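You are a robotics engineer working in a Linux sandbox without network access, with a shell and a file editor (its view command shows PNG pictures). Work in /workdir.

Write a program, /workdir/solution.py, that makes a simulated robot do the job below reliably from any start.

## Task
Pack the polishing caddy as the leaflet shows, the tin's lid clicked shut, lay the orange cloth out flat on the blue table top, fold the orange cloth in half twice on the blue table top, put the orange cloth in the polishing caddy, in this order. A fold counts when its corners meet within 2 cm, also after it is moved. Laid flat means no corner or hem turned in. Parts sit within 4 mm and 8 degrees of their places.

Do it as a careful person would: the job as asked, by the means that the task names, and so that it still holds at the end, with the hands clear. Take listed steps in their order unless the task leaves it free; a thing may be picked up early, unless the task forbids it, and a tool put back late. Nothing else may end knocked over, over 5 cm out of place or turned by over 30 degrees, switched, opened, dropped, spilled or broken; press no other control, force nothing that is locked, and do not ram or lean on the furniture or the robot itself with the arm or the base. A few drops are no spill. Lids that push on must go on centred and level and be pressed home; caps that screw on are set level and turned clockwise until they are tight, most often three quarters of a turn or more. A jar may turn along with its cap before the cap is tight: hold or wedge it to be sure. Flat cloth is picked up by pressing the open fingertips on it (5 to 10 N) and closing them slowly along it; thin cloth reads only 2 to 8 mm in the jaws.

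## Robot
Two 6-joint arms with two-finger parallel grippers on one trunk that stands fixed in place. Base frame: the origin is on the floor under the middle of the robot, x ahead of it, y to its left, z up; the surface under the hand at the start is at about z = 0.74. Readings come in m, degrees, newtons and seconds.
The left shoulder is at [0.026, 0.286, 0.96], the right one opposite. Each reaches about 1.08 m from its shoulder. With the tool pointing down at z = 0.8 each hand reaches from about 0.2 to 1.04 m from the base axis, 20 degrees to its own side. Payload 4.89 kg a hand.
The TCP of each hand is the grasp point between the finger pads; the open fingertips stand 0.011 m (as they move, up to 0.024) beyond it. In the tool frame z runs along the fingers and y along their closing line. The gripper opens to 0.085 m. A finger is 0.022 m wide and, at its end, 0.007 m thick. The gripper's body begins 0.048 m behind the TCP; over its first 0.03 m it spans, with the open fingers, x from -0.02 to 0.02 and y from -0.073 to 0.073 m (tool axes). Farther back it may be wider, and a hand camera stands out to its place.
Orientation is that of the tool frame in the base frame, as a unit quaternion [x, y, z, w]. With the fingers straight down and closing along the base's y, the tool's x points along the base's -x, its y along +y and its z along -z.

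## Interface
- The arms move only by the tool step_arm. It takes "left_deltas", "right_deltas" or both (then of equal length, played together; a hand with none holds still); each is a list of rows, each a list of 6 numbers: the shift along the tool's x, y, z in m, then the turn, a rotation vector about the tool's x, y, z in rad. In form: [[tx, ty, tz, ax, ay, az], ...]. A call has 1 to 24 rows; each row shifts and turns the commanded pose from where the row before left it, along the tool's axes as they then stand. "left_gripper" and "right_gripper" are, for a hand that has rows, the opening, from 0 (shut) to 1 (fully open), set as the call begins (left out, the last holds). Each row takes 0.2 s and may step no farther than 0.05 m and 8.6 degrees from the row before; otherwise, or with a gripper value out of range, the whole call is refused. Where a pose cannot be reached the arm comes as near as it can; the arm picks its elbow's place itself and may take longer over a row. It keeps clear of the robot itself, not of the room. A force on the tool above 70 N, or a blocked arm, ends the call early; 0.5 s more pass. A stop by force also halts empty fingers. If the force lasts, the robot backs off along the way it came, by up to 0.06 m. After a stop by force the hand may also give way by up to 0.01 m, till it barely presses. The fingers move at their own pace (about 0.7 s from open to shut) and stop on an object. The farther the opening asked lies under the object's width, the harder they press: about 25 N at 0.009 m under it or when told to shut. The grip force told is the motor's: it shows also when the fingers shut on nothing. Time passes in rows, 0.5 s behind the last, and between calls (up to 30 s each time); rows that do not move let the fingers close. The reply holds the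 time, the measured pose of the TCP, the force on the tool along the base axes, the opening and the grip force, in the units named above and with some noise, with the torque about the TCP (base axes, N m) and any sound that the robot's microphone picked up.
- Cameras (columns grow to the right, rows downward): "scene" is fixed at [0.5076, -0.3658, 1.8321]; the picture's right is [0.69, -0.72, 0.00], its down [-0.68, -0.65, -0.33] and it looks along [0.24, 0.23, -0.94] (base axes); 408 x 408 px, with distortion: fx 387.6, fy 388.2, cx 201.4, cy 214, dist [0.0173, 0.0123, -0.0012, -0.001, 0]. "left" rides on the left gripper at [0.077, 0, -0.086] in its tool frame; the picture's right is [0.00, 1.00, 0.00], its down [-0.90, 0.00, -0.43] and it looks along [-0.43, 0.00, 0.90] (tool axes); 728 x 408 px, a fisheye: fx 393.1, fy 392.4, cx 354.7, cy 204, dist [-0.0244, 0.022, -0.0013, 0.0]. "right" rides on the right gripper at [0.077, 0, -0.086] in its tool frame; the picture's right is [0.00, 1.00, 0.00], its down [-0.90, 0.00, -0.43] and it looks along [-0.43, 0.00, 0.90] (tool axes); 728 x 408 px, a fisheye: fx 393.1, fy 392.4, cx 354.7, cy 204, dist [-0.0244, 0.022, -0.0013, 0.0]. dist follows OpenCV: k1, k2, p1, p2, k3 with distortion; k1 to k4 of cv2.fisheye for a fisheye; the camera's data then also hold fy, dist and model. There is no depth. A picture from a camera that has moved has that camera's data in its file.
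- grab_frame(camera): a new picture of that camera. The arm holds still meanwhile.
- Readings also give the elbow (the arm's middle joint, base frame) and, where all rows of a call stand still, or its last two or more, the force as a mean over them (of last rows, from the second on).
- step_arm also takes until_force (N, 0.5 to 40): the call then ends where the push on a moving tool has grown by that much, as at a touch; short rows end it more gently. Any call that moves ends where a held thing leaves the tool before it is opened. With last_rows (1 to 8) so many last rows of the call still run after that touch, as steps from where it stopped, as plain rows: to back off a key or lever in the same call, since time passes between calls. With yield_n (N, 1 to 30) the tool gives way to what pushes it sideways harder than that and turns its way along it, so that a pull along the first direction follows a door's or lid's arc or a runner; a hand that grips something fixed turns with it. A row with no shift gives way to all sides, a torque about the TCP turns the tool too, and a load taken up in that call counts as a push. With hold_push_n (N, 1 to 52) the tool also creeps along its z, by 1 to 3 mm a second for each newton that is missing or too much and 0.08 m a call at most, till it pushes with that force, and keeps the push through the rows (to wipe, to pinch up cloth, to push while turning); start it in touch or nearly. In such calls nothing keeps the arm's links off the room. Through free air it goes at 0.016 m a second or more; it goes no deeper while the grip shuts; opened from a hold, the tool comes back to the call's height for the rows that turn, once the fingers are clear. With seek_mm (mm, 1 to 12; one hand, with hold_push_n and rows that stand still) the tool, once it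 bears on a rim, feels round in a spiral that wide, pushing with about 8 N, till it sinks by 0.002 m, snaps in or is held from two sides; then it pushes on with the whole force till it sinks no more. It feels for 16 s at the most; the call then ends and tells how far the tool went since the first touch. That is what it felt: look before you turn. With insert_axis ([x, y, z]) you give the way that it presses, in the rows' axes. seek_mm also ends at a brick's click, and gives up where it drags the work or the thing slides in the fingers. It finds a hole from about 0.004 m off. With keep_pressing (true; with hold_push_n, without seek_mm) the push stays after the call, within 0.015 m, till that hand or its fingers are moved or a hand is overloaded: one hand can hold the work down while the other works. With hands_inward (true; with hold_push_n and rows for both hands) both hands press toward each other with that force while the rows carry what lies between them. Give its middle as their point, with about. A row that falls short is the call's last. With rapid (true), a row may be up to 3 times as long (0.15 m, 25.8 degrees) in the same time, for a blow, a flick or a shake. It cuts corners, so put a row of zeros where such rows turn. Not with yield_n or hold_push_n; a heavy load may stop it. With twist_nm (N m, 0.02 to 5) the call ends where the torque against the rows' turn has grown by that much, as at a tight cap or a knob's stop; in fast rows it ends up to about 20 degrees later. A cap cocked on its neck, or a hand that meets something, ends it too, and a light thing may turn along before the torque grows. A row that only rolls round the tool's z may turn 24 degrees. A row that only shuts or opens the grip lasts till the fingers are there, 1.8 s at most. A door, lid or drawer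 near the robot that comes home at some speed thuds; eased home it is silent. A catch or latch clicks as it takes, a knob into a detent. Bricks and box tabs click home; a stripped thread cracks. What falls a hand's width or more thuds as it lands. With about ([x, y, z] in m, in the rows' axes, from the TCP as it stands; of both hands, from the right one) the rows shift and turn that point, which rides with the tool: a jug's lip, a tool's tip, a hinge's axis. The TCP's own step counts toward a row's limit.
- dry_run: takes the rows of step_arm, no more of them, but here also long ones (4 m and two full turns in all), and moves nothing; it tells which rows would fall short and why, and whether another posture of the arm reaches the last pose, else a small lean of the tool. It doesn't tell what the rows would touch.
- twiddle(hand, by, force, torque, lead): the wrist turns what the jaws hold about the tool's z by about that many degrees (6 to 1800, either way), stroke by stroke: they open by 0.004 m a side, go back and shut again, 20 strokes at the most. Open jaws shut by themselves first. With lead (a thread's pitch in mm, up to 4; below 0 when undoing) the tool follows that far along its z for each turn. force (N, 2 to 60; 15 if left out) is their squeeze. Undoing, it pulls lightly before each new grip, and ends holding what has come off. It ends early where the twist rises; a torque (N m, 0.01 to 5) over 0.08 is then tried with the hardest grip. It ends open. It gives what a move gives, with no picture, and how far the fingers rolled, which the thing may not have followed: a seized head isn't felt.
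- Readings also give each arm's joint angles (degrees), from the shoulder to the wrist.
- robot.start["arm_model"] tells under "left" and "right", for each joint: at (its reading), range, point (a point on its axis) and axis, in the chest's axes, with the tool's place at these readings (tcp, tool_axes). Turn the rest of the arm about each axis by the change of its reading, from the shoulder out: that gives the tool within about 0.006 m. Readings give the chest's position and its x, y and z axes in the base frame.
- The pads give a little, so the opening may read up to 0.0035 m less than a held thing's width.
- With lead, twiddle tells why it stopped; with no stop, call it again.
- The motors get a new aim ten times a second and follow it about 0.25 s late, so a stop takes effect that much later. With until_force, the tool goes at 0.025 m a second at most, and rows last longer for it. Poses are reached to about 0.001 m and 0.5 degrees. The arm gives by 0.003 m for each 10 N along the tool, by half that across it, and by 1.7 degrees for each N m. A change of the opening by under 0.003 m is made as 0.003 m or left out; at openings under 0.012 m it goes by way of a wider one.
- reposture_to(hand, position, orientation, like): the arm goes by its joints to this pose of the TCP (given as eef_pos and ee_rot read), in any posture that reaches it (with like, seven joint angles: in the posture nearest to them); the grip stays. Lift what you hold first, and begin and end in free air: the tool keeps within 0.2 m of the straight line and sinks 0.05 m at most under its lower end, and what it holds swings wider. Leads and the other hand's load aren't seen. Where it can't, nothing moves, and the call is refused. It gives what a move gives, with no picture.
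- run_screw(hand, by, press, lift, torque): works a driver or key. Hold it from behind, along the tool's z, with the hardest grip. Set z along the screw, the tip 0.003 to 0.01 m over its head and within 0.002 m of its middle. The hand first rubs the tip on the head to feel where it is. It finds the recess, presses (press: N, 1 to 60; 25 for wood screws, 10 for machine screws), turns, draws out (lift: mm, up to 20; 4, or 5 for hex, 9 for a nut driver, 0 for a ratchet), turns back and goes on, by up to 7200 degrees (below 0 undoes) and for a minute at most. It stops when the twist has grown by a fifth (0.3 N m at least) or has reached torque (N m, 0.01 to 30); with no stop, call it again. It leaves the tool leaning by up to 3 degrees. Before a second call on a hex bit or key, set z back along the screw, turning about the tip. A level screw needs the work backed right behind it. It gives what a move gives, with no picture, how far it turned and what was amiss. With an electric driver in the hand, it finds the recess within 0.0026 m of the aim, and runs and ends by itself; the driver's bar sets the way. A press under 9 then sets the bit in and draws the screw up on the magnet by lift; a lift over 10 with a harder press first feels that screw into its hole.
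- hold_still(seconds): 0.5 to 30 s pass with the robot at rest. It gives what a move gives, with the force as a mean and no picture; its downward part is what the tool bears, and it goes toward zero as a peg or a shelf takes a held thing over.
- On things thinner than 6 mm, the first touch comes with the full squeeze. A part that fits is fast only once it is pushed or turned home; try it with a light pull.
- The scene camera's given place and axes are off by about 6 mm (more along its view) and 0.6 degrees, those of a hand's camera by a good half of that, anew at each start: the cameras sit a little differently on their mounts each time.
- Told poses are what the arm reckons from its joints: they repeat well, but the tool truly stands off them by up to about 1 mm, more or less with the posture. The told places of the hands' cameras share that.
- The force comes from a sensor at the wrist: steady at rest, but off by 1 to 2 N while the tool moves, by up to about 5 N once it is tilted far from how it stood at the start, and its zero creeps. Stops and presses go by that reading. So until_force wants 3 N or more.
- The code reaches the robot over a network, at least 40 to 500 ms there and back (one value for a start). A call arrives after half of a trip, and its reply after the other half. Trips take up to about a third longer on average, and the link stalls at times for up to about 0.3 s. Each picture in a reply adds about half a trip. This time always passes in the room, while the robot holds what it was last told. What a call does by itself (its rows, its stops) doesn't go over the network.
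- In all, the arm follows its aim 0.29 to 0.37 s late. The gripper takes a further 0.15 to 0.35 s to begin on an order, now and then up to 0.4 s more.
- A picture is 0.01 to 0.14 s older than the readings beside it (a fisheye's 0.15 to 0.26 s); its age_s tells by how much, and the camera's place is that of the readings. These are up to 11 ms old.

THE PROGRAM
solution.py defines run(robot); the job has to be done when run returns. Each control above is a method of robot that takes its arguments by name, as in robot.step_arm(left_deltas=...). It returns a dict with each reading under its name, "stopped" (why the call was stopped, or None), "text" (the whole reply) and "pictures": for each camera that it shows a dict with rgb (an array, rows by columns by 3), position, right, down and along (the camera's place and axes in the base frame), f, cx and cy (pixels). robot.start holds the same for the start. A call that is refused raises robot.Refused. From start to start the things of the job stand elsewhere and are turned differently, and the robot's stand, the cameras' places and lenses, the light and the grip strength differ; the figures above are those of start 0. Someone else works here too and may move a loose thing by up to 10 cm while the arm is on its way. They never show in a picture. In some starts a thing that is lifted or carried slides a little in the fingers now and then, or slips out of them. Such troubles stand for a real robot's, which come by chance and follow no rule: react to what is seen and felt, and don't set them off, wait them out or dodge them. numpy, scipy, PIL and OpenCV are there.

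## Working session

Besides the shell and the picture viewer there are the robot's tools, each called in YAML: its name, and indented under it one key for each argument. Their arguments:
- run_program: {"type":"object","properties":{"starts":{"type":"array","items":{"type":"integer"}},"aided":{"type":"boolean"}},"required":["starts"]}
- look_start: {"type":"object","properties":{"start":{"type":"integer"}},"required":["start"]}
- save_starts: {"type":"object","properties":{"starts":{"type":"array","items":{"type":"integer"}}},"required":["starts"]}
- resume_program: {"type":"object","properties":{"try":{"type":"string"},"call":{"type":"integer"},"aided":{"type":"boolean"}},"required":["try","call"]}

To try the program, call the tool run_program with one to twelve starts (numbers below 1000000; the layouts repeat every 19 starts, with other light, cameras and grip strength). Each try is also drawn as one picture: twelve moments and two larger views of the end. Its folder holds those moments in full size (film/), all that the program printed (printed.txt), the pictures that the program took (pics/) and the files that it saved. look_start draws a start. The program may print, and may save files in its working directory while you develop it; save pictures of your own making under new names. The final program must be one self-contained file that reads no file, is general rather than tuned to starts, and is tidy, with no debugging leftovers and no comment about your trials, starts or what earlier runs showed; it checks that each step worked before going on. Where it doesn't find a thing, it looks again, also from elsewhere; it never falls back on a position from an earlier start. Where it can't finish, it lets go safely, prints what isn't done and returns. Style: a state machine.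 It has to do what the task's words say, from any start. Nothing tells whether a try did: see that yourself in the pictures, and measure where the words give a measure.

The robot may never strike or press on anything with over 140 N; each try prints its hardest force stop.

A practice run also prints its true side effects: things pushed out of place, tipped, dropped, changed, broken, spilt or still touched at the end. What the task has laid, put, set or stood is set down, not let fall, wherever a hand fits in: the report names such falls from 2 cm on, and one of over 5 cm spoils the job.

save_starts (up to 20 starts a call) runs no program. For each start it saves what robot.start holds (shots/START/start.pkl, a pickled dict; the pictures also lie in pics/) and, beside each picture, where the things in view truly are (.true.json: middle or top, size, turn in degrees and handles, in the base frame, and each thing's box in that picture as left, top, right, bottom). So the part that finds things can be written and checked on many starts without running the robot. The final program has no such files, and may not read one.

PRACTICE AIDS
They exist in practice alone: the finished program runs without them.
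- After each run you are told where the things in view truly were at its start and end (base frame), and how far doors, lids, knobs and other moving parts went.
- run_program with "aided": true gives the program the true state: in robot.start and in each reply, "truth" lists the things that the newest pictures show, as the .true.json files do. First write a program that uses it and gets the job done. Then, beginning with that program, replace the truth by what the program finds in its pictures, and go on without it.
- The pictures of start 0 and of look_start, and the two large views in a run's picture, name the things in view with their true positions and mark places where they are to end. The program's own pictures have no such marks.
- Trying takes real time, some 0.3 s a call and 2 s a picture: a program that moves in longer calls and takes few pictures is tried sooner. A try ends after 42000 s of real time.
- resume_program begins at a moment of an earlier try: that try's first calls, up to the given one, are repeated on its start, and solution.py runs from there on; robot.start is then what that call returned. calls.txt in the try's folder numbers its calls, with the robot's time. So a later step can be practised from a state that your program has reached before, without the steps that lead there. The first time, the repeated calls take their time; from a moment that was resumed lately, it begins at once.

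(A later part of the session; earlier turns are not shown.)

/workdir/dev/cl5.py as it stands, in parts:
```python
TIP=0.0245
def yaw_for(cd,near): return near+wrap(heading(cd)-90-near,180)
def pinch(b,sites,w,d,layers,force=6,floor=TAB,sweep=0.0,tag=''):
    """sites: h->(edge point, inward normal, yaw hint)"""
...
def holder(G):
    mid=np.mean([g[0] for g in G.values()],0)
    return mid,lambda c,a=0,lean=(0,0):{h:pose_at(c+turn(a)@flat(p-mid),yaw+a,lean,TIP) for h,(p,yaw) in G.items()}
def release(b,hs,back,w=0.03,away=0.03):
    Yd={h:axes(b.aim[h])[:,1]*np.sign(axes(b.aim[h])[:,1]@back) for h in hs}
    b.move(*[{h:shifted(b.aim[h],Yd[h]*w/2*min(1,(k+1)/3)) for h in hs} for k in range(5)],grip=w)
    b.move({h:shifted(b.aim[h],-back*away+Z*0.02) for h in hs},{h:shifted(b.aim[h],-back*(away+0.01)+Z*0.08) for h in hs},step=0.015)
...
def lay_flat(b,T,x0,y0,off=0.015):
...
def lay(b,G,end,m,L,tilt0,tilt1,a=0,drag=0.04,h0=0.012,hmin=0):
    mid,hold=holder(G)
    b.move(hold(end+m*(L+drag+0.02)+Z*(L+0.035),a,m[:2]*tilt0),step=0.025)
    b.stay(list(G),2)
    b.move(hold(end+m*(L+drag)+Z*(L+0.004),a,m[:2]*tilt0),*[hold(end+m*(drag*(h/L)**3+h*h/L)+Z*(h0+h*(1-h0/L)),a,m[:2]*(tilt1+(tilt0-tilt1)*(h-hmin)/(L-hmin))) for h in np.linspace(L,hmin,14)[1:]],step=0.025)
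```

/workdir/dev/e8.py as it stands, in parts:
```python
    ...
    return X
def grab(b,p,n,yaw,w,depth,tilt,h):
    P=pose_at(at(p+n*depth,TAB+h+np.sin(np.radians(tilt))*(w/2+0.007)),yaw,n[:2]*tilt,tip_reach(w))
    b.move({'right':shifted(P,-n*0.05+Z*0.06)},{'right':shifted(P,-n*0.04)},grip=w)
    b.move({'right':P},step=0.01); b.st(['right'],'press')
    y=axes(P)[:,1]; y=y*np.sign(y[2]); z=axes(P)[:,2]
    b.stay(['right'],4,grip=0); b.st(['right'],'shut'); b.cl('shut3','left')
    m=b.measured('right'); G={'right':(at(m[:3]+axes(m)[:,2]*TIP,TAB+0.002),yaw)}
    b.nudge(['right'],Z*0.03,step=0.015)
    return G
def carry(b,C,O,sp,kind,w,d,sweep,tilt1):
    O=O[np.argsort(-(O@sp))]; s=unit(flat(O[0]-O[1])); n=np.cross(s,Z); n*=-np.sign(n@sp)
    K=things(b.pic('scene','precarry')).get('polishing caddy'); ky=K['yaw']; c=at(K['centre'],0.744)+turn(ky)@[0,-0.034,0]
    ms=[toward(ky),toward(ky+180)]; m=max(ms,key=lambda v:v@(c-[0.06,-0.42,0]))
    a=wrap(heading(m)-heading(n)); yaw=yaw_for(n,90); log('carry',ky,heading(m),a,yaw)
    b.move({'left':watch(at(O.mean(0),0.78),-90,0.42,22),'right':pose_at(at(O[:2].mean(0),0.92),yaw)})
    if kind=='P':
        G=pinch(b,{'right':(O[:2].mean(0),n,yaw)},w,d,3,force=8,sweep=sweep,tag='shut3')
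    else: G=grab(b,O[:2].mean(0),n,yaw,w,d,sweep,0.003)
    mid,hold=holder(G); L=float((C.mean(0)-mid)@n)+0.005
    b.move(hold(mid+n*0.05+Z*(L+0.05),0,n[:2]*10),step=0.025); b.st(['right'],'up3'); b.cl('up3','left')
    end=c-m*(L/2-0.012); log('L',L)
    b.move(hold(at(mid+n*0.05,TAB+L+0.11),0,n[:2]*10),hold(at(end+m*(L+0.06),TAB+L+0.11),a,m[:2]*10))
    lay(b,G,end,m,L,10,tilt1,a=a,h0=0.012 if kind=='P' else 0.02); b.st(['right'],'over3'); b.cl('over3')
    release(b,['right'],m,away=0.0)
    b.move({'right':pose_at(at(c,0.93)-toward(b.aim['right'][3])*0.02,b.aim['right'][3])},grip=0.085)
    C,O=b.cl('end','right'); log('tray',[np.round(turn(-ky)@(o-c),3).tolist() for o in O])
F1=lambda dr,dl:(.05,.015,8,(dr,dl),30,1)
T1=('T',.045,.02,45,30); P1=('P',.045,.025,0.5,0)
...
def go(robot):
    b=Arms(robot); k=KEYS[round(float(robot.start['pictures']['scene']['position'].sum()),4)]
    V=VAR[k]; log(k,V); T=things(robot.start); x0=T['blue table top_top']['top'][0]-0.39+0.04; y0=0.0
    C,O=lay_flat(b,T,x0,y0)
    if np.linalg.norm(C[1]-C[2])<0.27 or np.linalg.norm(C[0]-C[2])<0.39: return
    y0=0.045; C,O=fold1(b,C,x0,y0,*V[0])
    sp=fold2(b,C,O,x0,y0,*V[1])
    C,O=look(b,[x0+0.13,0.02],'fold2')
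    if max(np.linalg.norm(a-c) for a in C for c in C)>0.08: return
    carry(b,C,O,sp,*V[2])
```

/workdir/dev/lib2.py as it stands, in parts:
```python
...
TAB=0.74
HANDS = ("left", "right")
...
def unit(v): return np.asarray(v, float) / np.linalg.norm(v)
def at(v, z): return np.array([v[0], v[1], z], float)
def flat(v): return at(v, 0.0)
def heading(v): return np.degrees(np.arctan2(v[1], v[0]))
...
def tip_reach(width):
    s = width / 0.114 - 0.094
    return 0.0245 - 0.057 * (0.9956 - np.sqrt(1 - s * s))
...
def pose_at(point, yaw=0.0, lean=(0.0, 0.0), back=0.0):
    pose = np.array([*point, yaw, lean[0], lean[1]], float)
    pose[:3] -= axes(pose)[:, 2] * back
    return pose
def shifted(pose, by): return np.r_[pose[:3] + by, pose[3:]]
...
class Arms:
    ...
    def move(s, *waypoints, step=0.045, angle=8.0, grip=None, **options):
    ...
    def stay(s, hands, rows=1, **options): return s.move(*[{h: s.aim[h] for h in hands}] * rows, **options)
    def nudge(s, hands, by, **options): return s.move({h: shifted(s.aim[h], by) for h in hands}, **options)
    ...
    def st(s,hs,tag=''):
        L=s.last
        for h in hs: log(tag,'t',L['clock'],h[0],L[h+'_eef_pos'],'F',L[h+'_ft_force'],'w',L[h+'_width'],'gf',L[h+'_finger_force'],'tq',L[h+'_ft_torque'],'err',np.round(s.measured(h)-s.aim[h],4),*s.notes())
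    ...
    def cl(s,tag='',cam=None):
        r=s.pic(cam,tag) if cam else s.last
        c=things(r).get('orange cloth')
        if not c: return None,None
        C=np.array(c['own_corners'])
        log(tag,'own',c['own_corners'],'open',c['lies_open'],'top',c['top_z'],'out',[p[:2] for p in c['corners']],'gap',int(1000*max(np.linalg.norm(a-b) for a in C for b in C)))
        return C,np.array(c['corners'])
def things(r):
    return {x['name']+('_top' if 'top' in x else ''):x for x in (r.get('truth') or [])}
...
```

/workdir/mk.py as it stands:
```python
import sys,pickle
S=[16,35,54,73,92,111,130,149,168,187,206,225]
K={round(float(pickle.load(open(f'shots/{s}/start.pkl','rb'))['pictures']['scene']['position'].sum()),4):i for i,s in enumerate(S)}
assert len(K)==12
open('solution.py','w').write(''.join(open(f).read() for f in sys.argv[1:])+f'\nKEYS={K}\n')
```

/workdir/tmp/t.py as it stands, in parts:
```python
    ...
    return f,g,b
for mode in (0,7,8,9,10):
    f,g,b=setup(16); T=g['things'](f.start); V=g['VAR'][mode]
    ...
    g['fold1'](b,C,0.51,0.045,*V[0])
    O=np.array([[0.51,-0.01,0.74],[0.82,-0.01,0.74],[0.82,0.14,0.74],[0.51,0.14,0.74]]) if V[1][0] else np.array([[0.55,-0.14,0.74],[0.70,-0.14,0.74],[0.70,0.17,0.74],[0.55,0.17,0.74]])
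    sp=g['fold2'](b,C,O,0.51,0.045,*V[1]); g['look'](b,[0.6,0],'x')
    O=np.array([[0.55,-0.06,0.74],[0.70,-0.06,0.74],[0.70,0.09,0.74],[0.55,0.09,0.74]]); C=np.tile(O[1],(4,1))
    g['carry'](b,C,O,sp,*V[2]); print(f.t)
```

View /workdir/tmp/m.png

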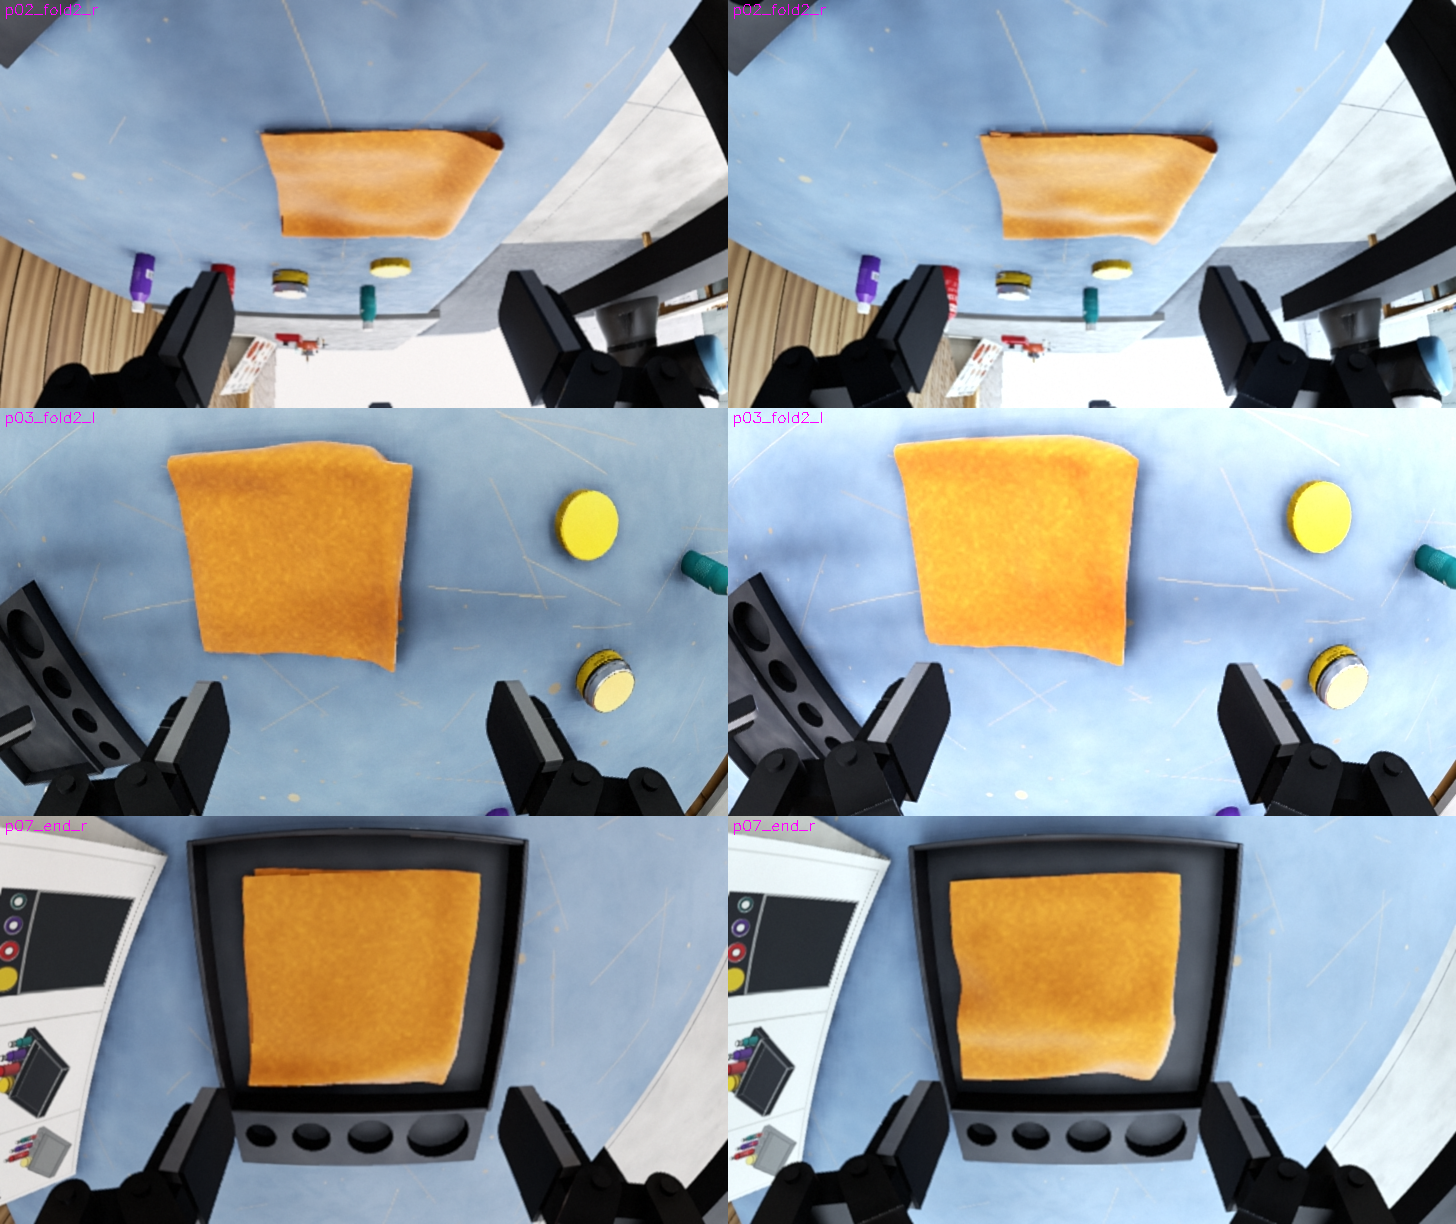

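```bash
cd /workdir
python3 - <<'E'
s=open('dev/e8.py').read()
i=s.index('def grab'); j=s.index('F1=lambda')
head='''def goto(b,goal,**k):
    for _ in range(4):
        if b.move(goal,**k): return
def ruck(b,sites,w,steps,lift,force,tag):
    hs=list(sites); P={h:pose_at(at(p,TAB+0.002),yaw_for(n,near),back=tip_reach(w)) for h,(p,n,near) in sites.items()}
    b.move({h:shifted(p,Z*0.07) for h,p in P.items()},{h:shifted(p,Z*0.02) for h,p in P.items()},{h:shifted(p,Z*0.004) for h,p in P.items()},grip=w)
    b.stay(hs,4,hold_push_n=force); b.st(hs,'press')
    for g in steps:
        b.stay(hs,3,hold_push_n=force,grip=g); b.st(hs,'step')
    b.cl('ruck'+tag)
    goto(b,{h:np.r_[P[h][:2],TAB+0.002+TIP+lift,P[h][3:]] for h in hs}); b.cl('lifted'+tag)
    b.stay(hs,4,grip=0)
    b.st(hs,'shut'); b.cl('shut'+tag)
    b.nudge(hs,Z*0.03,step=0.015)
    return {h:(at(p,TAB+0.002),P[h][3]) for h,(p,n,near) in sites.items()}
def low(tilt): return float(np.interp(tilt,[30,45,55,65,75],[0.012,0.015,0.018,0.022,0.032]))
def fold1(b,C,x0,y0,w,steps,dl,tilt,side):
    e=unit(flat(C[2]+C[3]-C[0]-C[1])); n=np.cross(e,Z); ins=0.015
    S={'right':((C[0]+C[1])/2+e*ins+n*dl,n,90),'left':((C[2]+C[3])/2-e*ins+n*dl,n,90)}
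    G=ruck(b,S,w,steps,0.003,8,'1') if steps else pinch(b,S,w,w/2,0,force=8)
    mid,hold=holder(G); L=0.156-w/2
    b.move(hold(mid+Z*(L+0.04)),step=0.025); b.st(HANDS,'up1'); b.cl('up1')
    lay(b,G,np.array([x0+0.157,0.035+side*0.075,TAB]),-Y*side,L,10,tilt,a=-heading(e),h0=low(tilt)); b.st(HANDS,'over1')
    b.cl('over1'); release(b,HANDS,-Y*side,away=0.01)
    return b.cl('fold1')
def fold2(b,C,O,x0,y0,w,ins,force,dl,steps,lift,tilt):
    O=O[np.argsort(O[:,0])]; N=O[:2][np.argsort(O[:2,1])]; F=O[2:][np.argsort(O[2:,1])]
    e=unit(flat(F.sum(0)-N.sum(0))); M=(N+F)/2+e*dl; s=unit(flat(M[1]-M[0])); n=np.cross(s,Z)
    b.move({'right':pose_at([x0+0.07,M[0][1]-0.10,0.90],45),'left':pose_at([x0+0.22,M[1][1]+0.08,0.92],-45)},{'right':pose_at([M[0][0],M[0][1]-0.03,0.90],90),'left':pose_at([M[1][0],M[1][1]+0.03,0.90],-90)})
    G=ruck(b,{'right':(M[0]+s*ins,n,90),'left':(M[1]-s*ins,n,-90)},w,steps,lift,force,'2')
    mid,hold=holder(G); L=0.156-w/2+lift
    b.move(hold(mid+Z*(L+0.04)),step=0.025); b.st(list(G),'up2'); b.cl('up2')
    lay(b,G,np.array([x0+0.11,y0-0.04,TAB]),X,L,0,tilt,a=-heading(e),h0=low(tilt)); b.st(HANDS,'over2'); b.cl('over2'); release(b,list(G),X)
    return -X
'''
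body=s[i:j].replace("h0=0.012 if kind=='P' else 0.02","h0=0.024")
tail='''S3=(.055,.04,.026)
F2=lambda tilt,force=8,dl=0,steps=S3,lift=.006:(.07,.025,force,dl,steps,lift,tilt)
T=lambda a,c:('T',.045,.02,a,c)
VAR=[((.05,0,-.005,30,1),F2(55),T(45,45)),
((.05,0,-.005,60,1),F2(65),T(45,45)),
((.05,(.035,.02),0,45,1),F2(65,12),T(45,30)),
((.05,0,-.005,45,-1),F2(75),T(45,45)),
((.05,(.035,.02),0,45,-1),F2(55,12,-.003),T(35,45)),
((.07,S3,0,60,1),F2(75,12,-.003),T(55,45)),
((.07,S3,0,45,-1),F2(65,8,-.003),T(45,45)),
((.05,0,-.005,30,-1),F2(65,12,0,(.06,.05,.04,.03,.02)),T(45,45)),
((.06,(.045,.03,.018),-.003,60,1),F2(65,8,0,(.06,.05,.04,.03),.01),T(45,35)),
((.06,(.045,.03,.018),-.003,60,-1),F2(55,5,0,S3,.003),T(45,45)),
((.05,0,-.003,60,-1),F2(65,16,-.003),T(45,45)),
((.05,0,-.005,45,1),F2(75,8,.003),T(45,45))]
'''+s[s.index('def run'):].replace('T=things(robot.start)','T0=things(robot.start)').replace("T['blue","T0['blue").replace('lay_flat(b,T,','lay_flat(b,T0,').replace('x0+0.13,0.02','x0+0.17,0.02')
open('dev/e9.py','w').write(head+body+tail)
t=open('tmp/t.py').read()
t=t.replace('for mode in (0,7,8,9,10)','for mode in range(12)').replace("if V[1][0] else","if 1 else").replace('[[0.55,-0.06,0.74],[0.70,-0.06,0.74],[0.70,0.09,0.74],[0.55,0.09,0.74]]','[[0.59,-0.06,0.74],[0.74,-0.06,0.74],[0.74,0.09,0.74],[0.59,0.09,0.74]]')
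open('tmp/t.py','w').write(t)
E
python3 mk.py dev/lib2.py dev/cl5.py dev/e9.py; python3 tmp/t.py
```

```text
108.20000000000006
  tight right lay [  0.52   0.13   0.77   0.     0.   -60.  ] -0.004 67.0
  tight right release [  0.52   0.13   0.78   0.     0.   -60.  ] -0.002 67.0
  tight right release [  0.52   0.14   0.87   0.     0.   -60.  ] -0.022 68.0
109.00000000000006
111.40000000000003
  tight left lay [ 0.81 -0.06  0.77  0.    0.   45.  ] -0.078 43.0
  tight left release [ 0.81 -0.05  0.78  0.    0.   45.  ] -0.076 42.0
  tight left release [ 0.81 -0.07  0.86  0.    0.   45.  ] -0.092 43.0
  tight left fold2 [ 0.8  -0.03  0.87 -5.    0.   40.  ] -0.053 79.0
109.20000000000005
  tight left lay [ 0.81 -0.06  0.77  0.    0.   45.  ] -0.078 43.0
  tight left release [ 0.81 -0.05  0.78  0.    0.   45.  ] -0.076 42.0
  tight left release [ 0.81 -0.07  0.86  0.    0.   45.  ] -0.092 43.0
  tight left fold2 [ 0.8  -0.03  0.87 -5.    0.   40.  ] -0.053 79.0
111.80000000000004
  tight right lay [  0.52   0.13   0.77   0.     0.   -60.  ] -0.004 67.0
  tight right release [  0.52   0.13   0.78   0.     0.   -60.  ] -0.002 67.0
  tight right release [  0.52   0.14   0.87   0.     0.   -60.  ] -0.022 68.0
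114.00000000000004
  tight left lay [ 0.81 -0.06  0.77  0.    0.   45.  ] -0.078 43.0
  tight left release [ 0.81 -0.05  0.78  0.    0.   45.  ] -0.076 42.0
  tight left release [ 0.81 -0.07  0.86  0.    0.   45.  ] -0.092 43.0
  tight left fold2 [ 0.8  -0.03  0.87 -5.    0.   40.  ] -0.053 79.0
113.40000000000005
  tight left lay [ 0.81 -0.05  0.77  0.    0.   30.  ] -0.035 34.0
  tight left release [ 0.81 -0.05  0.78  0.    0.   30.  ] -0.033 34.0
  tight left release [ 0.81 -0.06  0.86  0.    0.   30.  ] -0.049 34.0
  tight left fold2 [ 0.8  -0.02  0.87 -5.62  0.   26.25] -0.012 79.0
111.40000000000005
  tight right lay [  0.52   0.13   0.77   0.     0.   -60.  ] -0.004 67.0
  tight right release [  0.52   0.13   0.78   0.     0.   -60.  ] -0.002 67.0
  tight right release [  0.52   0.14   0.87   0.     0.   -60.  ] -0.022 68.0
114.40000000000005
  tight left lay [ 0.81 -0.06  0.77  0.    0.   60.  ] -0.123 55.0
  tight left release [ 0.81 -0.06  0.78  0.    0.   60.  ] -0.121 54.0
  tight left release [ 0.81 -0.07  0.87  0.    0.   60.  ] -0.137 55.0
  tight left fold2 [ 0.8  -0.04  0.87 -4.5   0.   54.  ] -0.095 79.0
113.20000000000003
  tight left lay [ 0.81 -0.06  0.77  0.    0.   60.  ] -0.123 55.0
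  tight left release [ 0.81 -0.06  0.78  0.    0.   60.  ] -0.121 54.0
  tight left release [ 0.81 -0.07  0.87  0.    0.   60.  ] -0.137 55.0
  tight left fold2 [ 0.8  -0.04  0.87 -4.5   0.   54.  ] -0.095 79.0
109.20000000000005
109.00000000000004
```

```bash
cd /workdir; sed -i -E 's/,(30|45|60),-1\)/,15,-1)/; s/,60,1\)/,45,1)/' dev/e9.py; sed -i 's/((.05,0,-.005,45,1),F2(65),/((.05,0,-.005,15,1),F2(65),/' dev/e9.py; python3 mk.py dev/lib2.py dev/cl5.py dev/e9.py; python3 tmp/t.py; grep -A12 '^VAR' dev/e9.py
```

```text
108.20000000000006
108.20000000000005
111.40000000000003
  tight left lay [ 0.81 -0.05  0.78  0.    0.   15.  ] 0.006 28.0
  tight left release [ 0.81 -0.04  0.78  0.    0.   15.  ] 0.009 27.0
  tight left release [ 0.81 -0.05  0.86  0.    0.   15.  ] -0.008 28.0
108.60000000000005
  tight left lay [ 0.81 -0.05  0.78  0.    0.   15.  ] 0.006 28.0
  tight left release [ 0.81 -0.04  0.78  0.    0.   15.  ] 0.009 27.0
  tight left release [ 0.81 -0.05  0.86  0.    0.   15.  ] -0.008 28.0
111.20000000000005
113.80000000000004
  tight left lay [ 0.81 -0.05  0.78  0.    0.   15.  ] 0.006 28.0
  tight left release [ 0.81 -0.04  0.78  0.    0.   15.  ] 0.009 27.0
  tight left release [ 0.81 -0.05  0.86  0.    0.   15.  ] -0.008 28.0
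113.00000000000004
  tight left lay [ 0.81 -0.05  0.78  0.    0.   15.  ] 0.006 28.0
  tight left release [ 0.81 -0.04  0.78  0.    0.   15.  ] 0.009 27.0
  tight left release [ 0.81 -0.05  0.86  0.    0.   15.  ] -0.008 28.0
111.20000000000005
114.20000000000005
  tight left lay [ 0.81 -0.05  0.78  0.    0.   15.  ] 0.006 28.0
  tight left release [ 0.81 -0.04  0.78  0.    0.   15.  ] 0.009 27.0
  tight left release [ 0.81 -0.05  0.86  0.    0.   15.  ] -0.008 28.0
112.60000000000004
  tight left lay [ 0.81 -0.05  0.78  0.    0.   15.  ] 0.006 28.0
  tight left release [ 0.81 -0.04  0.78  0.    0.   15.  ] 0.009 27.0
  tight left release [ 0.81 -0.05  0.86  0.    0.   15.  ] -0.008 28.0
108.40000000000005
109.00000000000004
VAR=[((.05,0,-.005,30,1),F2(55),T(45,45)),
((.05,0,-.005,15,1),F2(65),T(45,45)),
((.05,(.035,.02),0,45,1),F2(65,12),T(45,30)),
((.05,0,-.005,15,-1),F2(75),T(45,45)),
((.05,(.035,.02),0,15,-1),F2(55,12,-.003),T(35,45)),
((.07,S3,0,45,1),F2(75,12,-.003),T(55,45)),
((.07,S3,0,15,-1),F2(65,8,-.003),T(45,45)),
((.05,0,-.005,15,-1),F2(65,12,0,(.06,.05,.04,.03,.02)),T(45,45)),
((.06,(.045,.03,.018),-.003,45,1),F2(65,8,0,(.06,.05,.04,.03),.01),T(45,35)),
((.06,(.045,.03,.018),-.003,15,-1),F2(55,5,0,S3,.003),T(45,45)),
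((.05,0,-.003,15,-1),F2(65,16,-.003),T(45,45)),
((.05,0,-.005,45,1),F2(75,8,.003),T(45,45))]
def run(robot):
```

```bash
cd /workdir; sed -i 's/np.array(\[x0+0.157,0.035+side\*0.075,TAB\])/np.array([x0+0.147+0.01*side,0.04+side*0.07,TAB])/' dev/e9.py; python3 mk.py dev/lib2.py dev/cl5.py dev/e9.py; python3 tmp/t.py
```

```text
108.20000000000006
108.20000000000005
111.40000000000003
108.80000000000005
111.40000000000005
113.80000000000004
113.20000000000005
111.40000000000005
114.20000000000005
112.80000000000004
108.60000000000005
109.00000000000004
```

run_program:
  starts: [16,35,54,73,92,111,130,149,168,187,206,225]
  aided: true

```text
start 16: the program ran to its end; ended at 134 s after 56 calls; force stops 0; side effects: none; picture: runs/013_start16/film.png
truly, at the start (base frame, m): polishing caddy middle [0.789, -0.351, 0.755], turned 21.0 degrees; wax tin middle [0.74, 0.288, 0.757], turned -71.0 degrees; polish bottle middle [0.84, 0.263, 0.788], turned -67.0 degrees; tire shine bottle middle [0.956, 0.225, 0.783], turned 150.0 degrees; glass cleaner bottle middle [0.62, 0.373, 0.778], turned 99.0 degrees; wax tin lid middle [0.595, 0.231, 0.746], turned -145.0 degrees; orange cloth middle [0.658, 0.021, 0.743], its own corners [[0.52, 0.133, 0.741], [0.546, -0.173, 0.747], [0.639, 0.113, 0.742], [0.827, 0.153, 0.741]], 64% lying open; blue table top top [0.86, -0.02, 0.74], turned -90.0 degrees; polishing caddy top [0.801, -0.383, 0.744], turned 21.0 degrees
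truly, at the end (base frame, m): polishing caddy middle [0.789, -0.351, 0.755], turned 21.0 degrees; wax tin middle [0.74, 0.288, 0.757], turned -71.0 degrees; polish bottle middle [0.84, 0.263, 0.788], turned -67.0 degrees; tire shine bottle middle [0.956, 0.225, 0.783], turned 150.0 degrees; glass cleaner bottle middle [0.62, 0.373, 0.778], turned 99.0 degrees; wax tin lid middle [0.595, 0.231, 0.746], turned -145.0 degrees; orange cloth middle [0.808, -0.38, 0.753], its own corners [[0.908, -0.429, 0.745], [0.899, -0.415, 0.745], [0.91, -0.426, 0.747], [0.9, -0.409, 0.749]], 27% lying open; blue table top top [0.86, -0.02, 0.74], turned -90.0 degrees; polishing caddy top [0.801, -0.383, 0.744], turned 21.0 degrees; caddy leaflet middle [1.102, -0.24, 0.873], turned -102.0 degrees

start 35: the program ran to its end; ended at 134 s after 56 calls; force stops 0; side effects: none; picture: runs/013_start35/film.png
truly, at the start (base frame, m): polishing caddy middle [0.789, -0.351, 0.755], turned 21.0 degrees; wax tin middle [0.74, 0.288, 0.757], turned -71.0 degrees; polish bottle middle [0.84, 0.263, 0.788], turned -67.0 degrees; tire shine bottle middle [0.956, 0.225, 0.783], turned 150.0 degrees; glass cleaner bottle middle [0.62, 0.373, 0.778], turned 99.0 degrees; wax tin lid middle [0.595, 0.231, 0.746], turned -145.0 degrees; orange cloth middle [0.658, 0.021, 0.743], its own corners [[0.52, 0.133, 0.741], [0.546, -0.173, 0.747], [0.639, 0.113, 0.742], [0.827, 0.153, 0.741]], 64% lying open; blue table top top [0.86, -0.02, 0.74], turned -90.0 degrees; polishing caddy top [0.801, -0.383, 0.744], turned 21.0 degrees
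truly, at the end (base frame, m): polishing caddy middle [0.789, -0.351, 0.755], turned 21.0 degrees; wax tin middle [0.74, 0.288, 0.757], turned -71.0 degrees; polish bottle middle [0.84, 0.263, 0.788], turned -67.0 degrees; tire shine bottle middle [0.956, 0.225, 0.783], turned 150.0 degrees; glass cleaner bottle middle [0.62, 0.373, 0.778], turned 99.0 degrees; wax tin lid middle [0.595, 0.231, 0.746], turned -145.0 degrees; orange cloth middle [0.834, -0.36, 0.763], its own corners [[0.854, -0.325, 0.75], [0.907, -0.406, 0.745], [0.878, -0.462, 0.745], [0.912, -0.223, 0.747]], 32% lying open; blue table top top [0.86, -0.02, 0.74], turned -90.0 degrees; polishing caddy top [0.801, -0.383, 0.744], turned 21.0 degrees; caddy leaflet middle [1.102, -0.24, 0.873], turned -102.0 degrees

start 54: the program ran to its end; ended at 133 s after 60 calls; force stops 0; side effects: none; picture: runs/013_start54/film.png
truly, at the start (base frame, m): polishing caddy middle [0.788, -0.352, 0.755], turned 21.0 degrees; wax tin middle [0.74, 0.288, 0.757], turned -71.0 degrees; polish bottle middle [0.84, 0.262, 0.788], turned -67.0 degrees; tire shine bottle middle [0.957, 0.225, 0.783], turned 150.0 degrees; glass cleaner bottle middle [0.621, 0.373, 0.778], turned 99.0 degrees; wax tin lid middle [0.595, 0.231, 0.746], turned -145.0 degrees; orange cloth middle [0.658, 0.02, 0.743], its own corners [[0.52, 0.133, 0.741], [0.546, -0.174, 0.747], [0.639, 0.113, 0.742], [0.828, 0.153, 0.741]], 64% lying open; blue table top top [0.86, -0.02, 0.74], turned -90.0 degrees; polishing caddy top [0.801, -0.383, 0.744], turned 21.0 degrees
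truly, at the end (base frame, m): polishing caddy middle [0.788, -0.352, 0.755], turned 21.0 degrees; wax tin middle [0.74, 0.288, 0.757], turned -71.0 degrees; polish bottle middle [0.84, 0.262, 0.788], turned -67.0 degrees; tire shine bottle middle [0.957, 0.225, 0.783], turned 150.0 degrees; glass cleaner bottle middle [0.621, 0.373, 0.778], turned 99.0 degrees; wax tin lid middle [0.595, 0.231, 0.746], turned -145.0 degrees; orange cloth middle [0.802, -0.377, 0.748], its own corners [[0.913, -0.41, 0.745], [0.893, -0.42, 0.745], [0.901, -0.413, 0.754], [0.9, -0.415, 0.752]], 28% lying open; blue table top top [0.86, -0.02, 0.74], turned -90.0 degrees; polishing caddy top [0.801, -0.383, 0.744], turned 21.0 degrees; caddy leaflet middle [1.102, -0.241, 0.873], turned -102.0 degrees

start 73: the program ran to its end; ended at 113 s after 57 calls; force stops 0; side effects: none; picture: runs/013_start73/film.png
truly, at the start (base frame, m): polishing caddy middle [0.788, -0.352, 0.755], turned 21.0 degrees; wax tin middle [0.74, 0.288, 0.757], turned -71.0 degrees; polish bottle middle [0.84, 0.262, 0.788], turned -67.0 degrees; tire shine bottle middle [0.957, 0.225, 0.783], turned 150.0 degrees; glass cleaner bottle middle [0.621, 0.373, 0.778], turned 99.0 degrees; wax tin lid middle [0.595, 0.231, 0.746], turned -145.0 degrees; orange cloth middle [0.658, 0.02, 0.743], its own corners [[0.52, 0.133, 0.741], [0.546, -0.174, 0.747], [0.639, 0.113, 0.742], [0.828, 0.153, 0.741]], 64% lying open; blue table top top [0.86, -0.02, 0.74], turned -90.0 degrees; polishing caddy top [0.801, -0.383, 0.744], turned 21.0 degrees
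truly, at the end (base frame, m): polishing caddy middle [0.788, -0.352, 0.755], turned 21.0 degrees; wax tin middle [0.74, 0.288, 0.757], turned -71.0 degrees; polish bottle middle [0.84, 0.262, 0.788], turned -67.0 degrees; tire shine bottle middle [0.957, 0.225, 0.783], turned 150.0 degrees; glass cleaner bottle middle [0.621, 0.373, 0.778], turned 99.0 degrees; wax tin lid middle [0.595, 0.231, 0.746], turned -145.0 degrees; orange cloth middle [0.811, -0.384, 0.75], its own corners [[0.877, -0.351, 0.745], [0.87, -0.29, 0.745], [0.88, -0.306, 0.752], [0.846, -0.289, 0.748]], 27% lying open; blue table top top [0.86, -0.02, 0.74], turned -90.0 degrees; polishing caddy top [0.801, -0.383, 0.744], turned 21.0 degrees; caddy leaflet middle [1.102, -0.241, 0.873], turned -102.0 degrees

start 92: the program ran to its end; ended at 130 s after 58 calls; force stops 0; side effects: none; picture: runs/013_start92/film.png
truly, at the start (base frame, m): polishing caddy middle [0.789, -0.351, 0.755], turned 21.0 degrees; wax tin middle [0.74, 0.288, 0.757], turned -71.0 degrees; polish bottle middle [0.84, 0.263, 0.788], turned -67.0 degrees; tire shine bottle middle [0.956, 0.225, 0.783], turned 150.0 degrees; glass cleaner bottle middle [0.62, 0.373, 0.778], turned 99.0 degrees; wax tin lid middle [0.595, 0.231, 0.746], turned -145.0 degrees; orange cloth middle [0.658, 0.021, 0.743], its own corners [[0.52, 0.133, 0.741], [0.546, -0.173, 0.747], [0.639, 0.113, 0.742], [0.827, 0.153, 0.741]], 64% lying open; blue table top top [0.86, -0.02, 0.74], turned -90.0 degrees; polishing caddy top [0.801, -0.383, 0.744], turned 21.0 degrees
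truly, at the end (base frame, m): polishing caddy middle [0.789, -0.351, 0.755], turned 21.0 degrees; wax tin middle [0.74, 0.288, 0.757], turned -71.0 degrees; polish bottle middle [0.84, 0.263, 0.788], turned -67.0 degrees; tire shine bottle middle [0.956, 0.225, 0.783], turned 150.0 degrees; glass cleaner bottle middle [0.62, 0.373, 0.778], turned 99.0 degrees; wax tin lid middle [0.595, 0.231, 0.746], turned -145.0 degrees; orange cloth middle [0.803, -0.375, 0.751], its own corners [[0.812, -0.27, 0.764], [0.878, -0.291, 0.745], [0.844, -0.288, 0.745], [0.828, -0.276, 0.749]], 30% lying open; blue table top top [0.86, -0.02, 0.74], turned -90.0 degrees; polishing caddy top [0.801, -0.383, 0.744], turned 21.0 degrees; caddy leaflet middle [1.102, -0.24, 0.873], turned -102.0 degrees

start 111: the program ran to its end; ended at 123 s after 61 calls; force stops 0; side effects: none; picture: runs/013_start111/film.png
truly, at the start (base frame, m): polishing caddy middle [0.789, -0.351, 0.755], turned 21.0 degrees; wax tin middle [0.74, 0.288, 0.757], turned -71.0 degrees; polish bottle middle [0.84, 0.263, 0.788], turned -67.0 degrees; tire shine bottle middle [0.956, 0.225, 0.783], turned 150.0 degrees; glass cleaner bottle middle [0.62, 0.373, 0.778], turned 99.0 degrees; wax tin lid middle [0.595, 0.231, 0.746], turned -145.0 degrees; orange cloth middle [0.658, 0.021, 0.743], its own corners [[0.52, 0.133, 0.741], [0.546, -0.173, 0.747], [0.639, 0.113, 0.742], [0.827, 0.153, 0.741]], 64% lying open; blue table top top [0.86, -0.02, 0.74], turned -90.0 degrees; polishing caddy top [0.801, -0.383, 0.744], turned 21.0 degrees
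truly, at the end (base frame, m): polishing caddy middle [0.789, -0.351, 0.755], turned 21.0 degrees; wax tin middle [0.74, 0.288, 0.757], turned -71.0 degrees; polish bottle middle [0.84, 0.263, 0.788], turned -67.0 degrees; tire shine bottle middle [0.956, 0.225, 0.783], turned 150.0 degrees; glass cleaner bottle middle [0.62, 0.373, 0.778], turned 99.0 degrees; wax tin lid middle [0.595, 0.231, 0.746], turned -145.0 degrees; orange cloth middle [0.656, -0.017, 0.769], its own corners [[0.715, -0.035, 0.741], [0.598, -0.041, 0.741], [0.67, -0.035, 0.743], [0.705, -0.013, 0.743]], 18% lying open; blue table top top [0.86, -0.02, 0.74], turned -90.0 degrees; polishing caddy top [0.801, -0.383, 0.744], turned 21.0 degrees; caddy leaflet middle [1.102, -0.24, 0.873], turned -102.0 degrees

start 130: the program ran to its end; ended at 142 s after 61 calls; force stops 0; side effects: none; picture: runs/013_start130/film.png
truly, at the start (base frame, m): polishing caddy middle [0.788, -0.352, 0.755], turned 21.0 degrees; wax tin middle [0.74, 0.288, 0.757], turned -71.0 degrees; polish bottle middle [0.84, 0.262, 0.788], turned -67.0 degrees; tire shine bottle middle [0.957, 0.225, 0.783], turned 150.0 degrees; glass cleaner bottle middle [0.621, 0.373, 0.778], turned 99.0 degrees; wax tin lid middle [0.595, 0.231, 0.746], turned -145.0 degrees; orange cloth middle [0.658, 0.02, 0.743], its own corners [[0.52, 0.133, 0.741], [0.546, -0.174, 0.747], [0.639, 0.113, 0.742], [0.828, 0.153, 0.741]], 64% lying open; blue table top top [0.86, -0.02, 0.74], turned -90.0 degrees; polishing caddy top [0.801, -0.383, 0.744], turned 21.0 degrees
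truly, at the end (base frame, m): polishing caddy middle [0.788, -0.352, 0.755], turned 21.0 degrees; wax tin middle [0.74, 0.288, 0.757], turned -71.0 degrees; polish bottle middle [0.84, 0.262, 0.788], turned -67.0 degrees; tire shine bottle middle [0.957, 0.225, 0.783], turned 150.0 degrees; glass cleaner bottle middle [0.621, 0.373, 0.778], turned 99.0 degrees; wax tin lid middle [0.595, 0.231, 0.746], turned -145.0 degrees; orange cloth middle [0.81, -0.377, 0.748], its own corners [[0.829, -0.264, 0.752], [0.86, -0.28, 0.745], [0.872, -0.295, 0.745], [0.836, -0.279, 0.748]], 30% lying open; blue table top top [0.86, -0.02, 0.74], turned -90.0 degrees; polishing caddy top [0.801, -0.383, 0.744], turned 21.0 degrees; caddy leaflet middle [1.102, -0.241, 0.873], turned -102.0 degrees

start 149: the program ran to its end; ended at 120 s after 59 calls; force stops 0; side effects: none; picture: runs/013_start149/film.png
truly, at the start (base frame, m): polishing caddy middle [0.788, -0.352, 0.755], turned 21.0 degrees; wax tin middle [0.74, 0.288, 0.757], turned -71.0 degrees; polish bottle middle [0.84, 0.262, 0.788], turned -67.0 degrees; tire shine bottle middle [0.957, 0.225, 0.783], turned 150.0 degrees; glass cleaner bottle middle [0.621, 0.373, 0.778], turned 99.0 degrees; wax tin lid middle [0.595, 0.231, 0.746], turned -145.0 degrees; orange cloth middle [0.658, 0.02, 0.743], its own corners [[0.52, 0.133, 0.741], [0.546, -0.174, 0.747], [0.639, 0.113, 0.742], [0.828, 0.153, 0.741]], 64% lying open; blue table top top [0.86, -0.02, 0.74], turned -90.0 degrees; polishing caddy top [0.801, -0.383, 0.744], turned 21.0 degrees
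truly, at the end (base frame, m): polishing caddy middle [0.706, -0.382, 0.755], turned 22.0 degrees; wax tin middle [0.74, 0.288, 0.757], turned -71.0 degrees; polish bottle middle [0.84, 0.262, 0.788], turned -67.0 degrees; tire shine bottle middle [0.957, 0.225, 0.783], turned 150.0 degrees; glass cleaner bottle middle [0.621, 0.373, 0.778], turned 99.0 degrees; wax tin lid middle [0.595, 0.231, 0.746], turned -145.0 degrees; orange cloth middle [0.768, -0.401, 0.758], its own corners [[0.754, -0.296, 0.75], [0.874, -0.411, 0.741], [0.872, -0.301, 0.744], [0.765, -0.313, 0.749]], 37% lying open; blue table top top [0.86, -0.02, 0.74], turned -90.0 degrees; polishing caddy top [0.719, -0.413, 0.744], turned 22.0 degrees; caddy leaflet middle [1.102, -0.241, 0.873], turned -102.0 degrees

start 168: the program ran to its end; ended at 143 s after 62 calls; force stops 0; side effects: none; picture: runs/013_start168/film.png
truly, at the start (base frame, m): polishing caddy middle [0.788, -0.352, 0.755], turned 21.0 degrees; wax tin middle [0.74, 0.288, 0.757], turned -71.0 degrees; polish bottle middle [0.84, 0.262, 0.788], turned -67.0 degrees; tire shine bottle middle [0.957, 0.225, 0.783], turned 150.0 degrees; glass cleaner bottle middle [0.621, 0.373, 0.778], turned 99.0 degrees; wax tin lid middle [0.595, 0.231, 0.746], turned -145.0 degrees; orange cloth middle [0.658, 0.02, 0.743], its own corners [[0.52, 0.133, 0.741], [0.546, -0.174, 0.747], [0.639, 0.113, 0.742], [0.828, 0.153, 0.741]], 64% lying open; blue table top top [0.86, -0.02, 0.74], turned -90.0 degrees; polishing caddy top [0.801, -0.383, 0.744], turned 21.0 degrees
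truly, at the end (base frame, m): polishing caddy middle [0.733, -0.394, 0.755], turned 23.0 degrees; wax tin middle [0.74, 0.288, 0.757], turned -71.0 degrees; polish bottle middle [0.84, 0.262, 0.788], turned -67.0 degrees; tire shine bottle middle [0.957, 0.225, 0.783], turned 150.0 degrees; glass cleaner bottle middle [0.621, 0.373, 0.778], turned 99.0 degrees; wax tin lid middle [0.595, 0.231, 0.746], turned -145.0 degrees; orange cloth middle [0.754, -0.418, 0.751], its own corners [[0.871, -0.446, 0.771], [0.855, -0.456, 0.745], [0.836, -0.449, 0.755], [0.845, -0.45, 0.757]], 29% lying open; blue table top top [0.86, -0.02, 0.74], turned -90.0 degrees; polishing caddy top [0.747, -0.425, 0.744], turned 23.0 degrees; caddy leaflet middle [1.102, -0.241, 0.873], turned -102.0 degrees

start 187: the program ran to its end; ended at 93 s after 42 calls; force stops 0; side effects: none; picture: runs/013_start187/film.png
truly, at the start (base frame, m): polishing caddy middle [0.788, -0.352, 0.755], turned 21.0 degrees; wax tin middle [0.74, 0.288, 0.757], turned -71.0 degrees; polish bottle middle [0.84, 0.262, 0.788], turned -67.0 degrees; tire shine bottle middle [0.957, 0.225, 0.783], turned 150.0 degrees; glass cleaner bottle middle [0.621, 0.373, 0.778], turned 99.0 degrees; wax tin lid middle [0.595, 0.231, 0.746], turned -145.0 degrees; orange cloth middle [0.658, 0.02, 0.743], its own corners [[0.52, 0.133, 0.741], [0.546, -0.174, 0.747], [0.639, 0.113, 0.742], [0.828, 0.153, 0.741]], 64% lying open; blue table top top [0.86, -0.02, 0.74], turned -90.0 degrees; polishing caddy top [0.801, -0.383, 0.744], turned 21.0 degrees
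truly, at the end (base frame, m): polishing caddy middle [0.788, -0.352, 0.755], turned 21.0 degrees; wax tin middle [0.74, 0.288, 0.757], turned -71.0 degrees; polish bottle middle [0.84, 0.262, 0.788], turned -67.0 degrees; tire shine bottle middle [0.957, 0.225, 0.783], turned 150.0 degrees; glass cleaner bottle middle [0.621, 0.373, 0.778], turned 99.0 degrees; wax tin lid middle [0.595, 0.231, 0.746], turned -145.0 degrees; orange cloth middle [0.664, -0.005, 0.745], its own corners [[0.725, 0.093, 0.749], [0.73, 0.071, 0.742], [0.772, 0.028, 0.741], [0.741, 0.059, 0.744]], 31% lying open; blue table top top [0.86, -0.02, 0.74], turned -90.0 degrees; polishing caddy top [0.801, -0.383, 0.744], turned 21.0 degrees; caddy leaflet middle [1.102, -0.241, 0.873], turned -102.0 degrees

start 206: the program ran to its end; ended at 140 s after 56 calls; force stops 0; side effects: none; picture: runs/013_start206/film.png
truly, at the start (base frame, m): polishing caddy middle [0.789, -0.351, 0.755], turned 21.0 degrees; wax tin middle [0.74, 0.288, 0.757], turned -71.0 degrees; polish bottle middle [0.84, 0.263, 0.788], turned -67.0 degrees; tire shine bottle middle [0.956, 0.225, 0.783], turned 150.0 degrees; glass cleaner bottle middle [0.62, 0.373, 0.778], turned 99.0 degrees; wax tin lid middle [0.595, 0.231, 0.746], turned -145.0 degrees; orange cloth middle [0.658, 0.021, 0.743], its own corners [[0.52, 0.133, 0.741], [0.546, -0.173, 0.747], [0.639, 0.113, 0.742], [0.827, 0.153, 0.741]], 64% lying open; blue table top top [0.86, -0.02, 0.74], turned -90.0 degrees; polishing caddy top [0.801, -0.383, 0.744], turned 21.0 degrees
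truly, at the end (base frame, m): polishing caddy middle [0.789, -0.351, 0.755], turned 21.0 degrees; wax tin middle [0.74, 0.288, 0.757], turned -71.0 degrees; polish bottle middle [0.84, 0.263, 0.788], turned -67.0 degrees; tire shine bottle middle [0.956, 0.225, 0.783], turned 150.0 degrees; glass cleaner bottle middle [0.62, 0.373, 0.778], turned 99.0 degrees; wax tin lid middle [0.595, 0.231, 0.746], turned -145.0 degrees; orange cloth middle [0.84, -0.364, 0.766], its own corners [[0.868, -0.317, 0.76], [0.807, -0.372, 0.745], [0.852, -0.371, 0.745], [0.84, -0.29, 0.747]], 24% lying open; blue table top top [0.86, -0.02, 0.74], turned -90.0 degrees; polishing caddy top [0.801, -0.383, 0.744], turned 21.0 degrees; caddy leaflet middle [1.102, -0.24, 0.873], turned -102.0 degrees

start 225: the program ran to its end; ended at 112 s after 57 calls; force stops 0; side effects: none; picture: runs/013_start225/film.png
truly, at the start (base frame, m): polishing caddy middle [0.788, -0.352, 0.755], turned 21.0 degrees; wax tin middle [0.74, 0.288, 0.757], turned -71.0 degrees; polish bottle middle [0.84, 0.262, 0.788], turned -67.0 degrees; tire shine bottle middle [0.957, 0.225, 0.783], turned 150.0 degrees; glass cleaner bottle middle [0.621, 0.373, 0.778], turned 99.0 degrees; wax tin lid middle [0.595, 0.231, 0.746], turned -145.0 degrees; orange cloth middle [0.658, 0.02, 0.743], its own corners [[0.52, 0.133, 0.741], [0.546, -0.174, 0.747], [0.639, 0.113, 0.742], [0.828, 0.153, 0.741]], 64% lying open; blue table top top [0.86, -0.02, 0.74], turned -90.0 degrees; polishing caddy top [0.801, -0.383, 0.744], turned 21.0 degrees
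truly, at the end (base frame, m): polishing caddy middle [0.788, -0.352, 0.755], turned 21.0 degrees; wax tin middle [0.74, 0.288, 0.757], turned -71.0 degrees; polish bottle middle [0.84, 0.262, 0.788], turned -67.0 degrees; tire shine bottle middle [0.957, 0.225, 0.783], turned 150.0 degrees; glass cleaner bottle middle [0.621, 0.373, 0.778], turned 99.0 degrees; wax tin lid middle [0.595, 0.231, 0.746], turned -145.0 degrees; orange cloth middle [0.789, -0.376, 0.75], its own corners [[0.892, -0.412, 0.745], [0.878, -0.424, 0.745], [0.894, -0.413, 0.748], [0.888, -0.399, 0.746]], 28% lying open; blue table top top [0.86, -0.02, 0.74], turned -90.0 degrees; polishing caddy top [0.801, -0.383, 0.744], turned 21.0 degrees; caddy leaflet middle [1.102, -0.241, 0.873], turned -102.0 degrees
```

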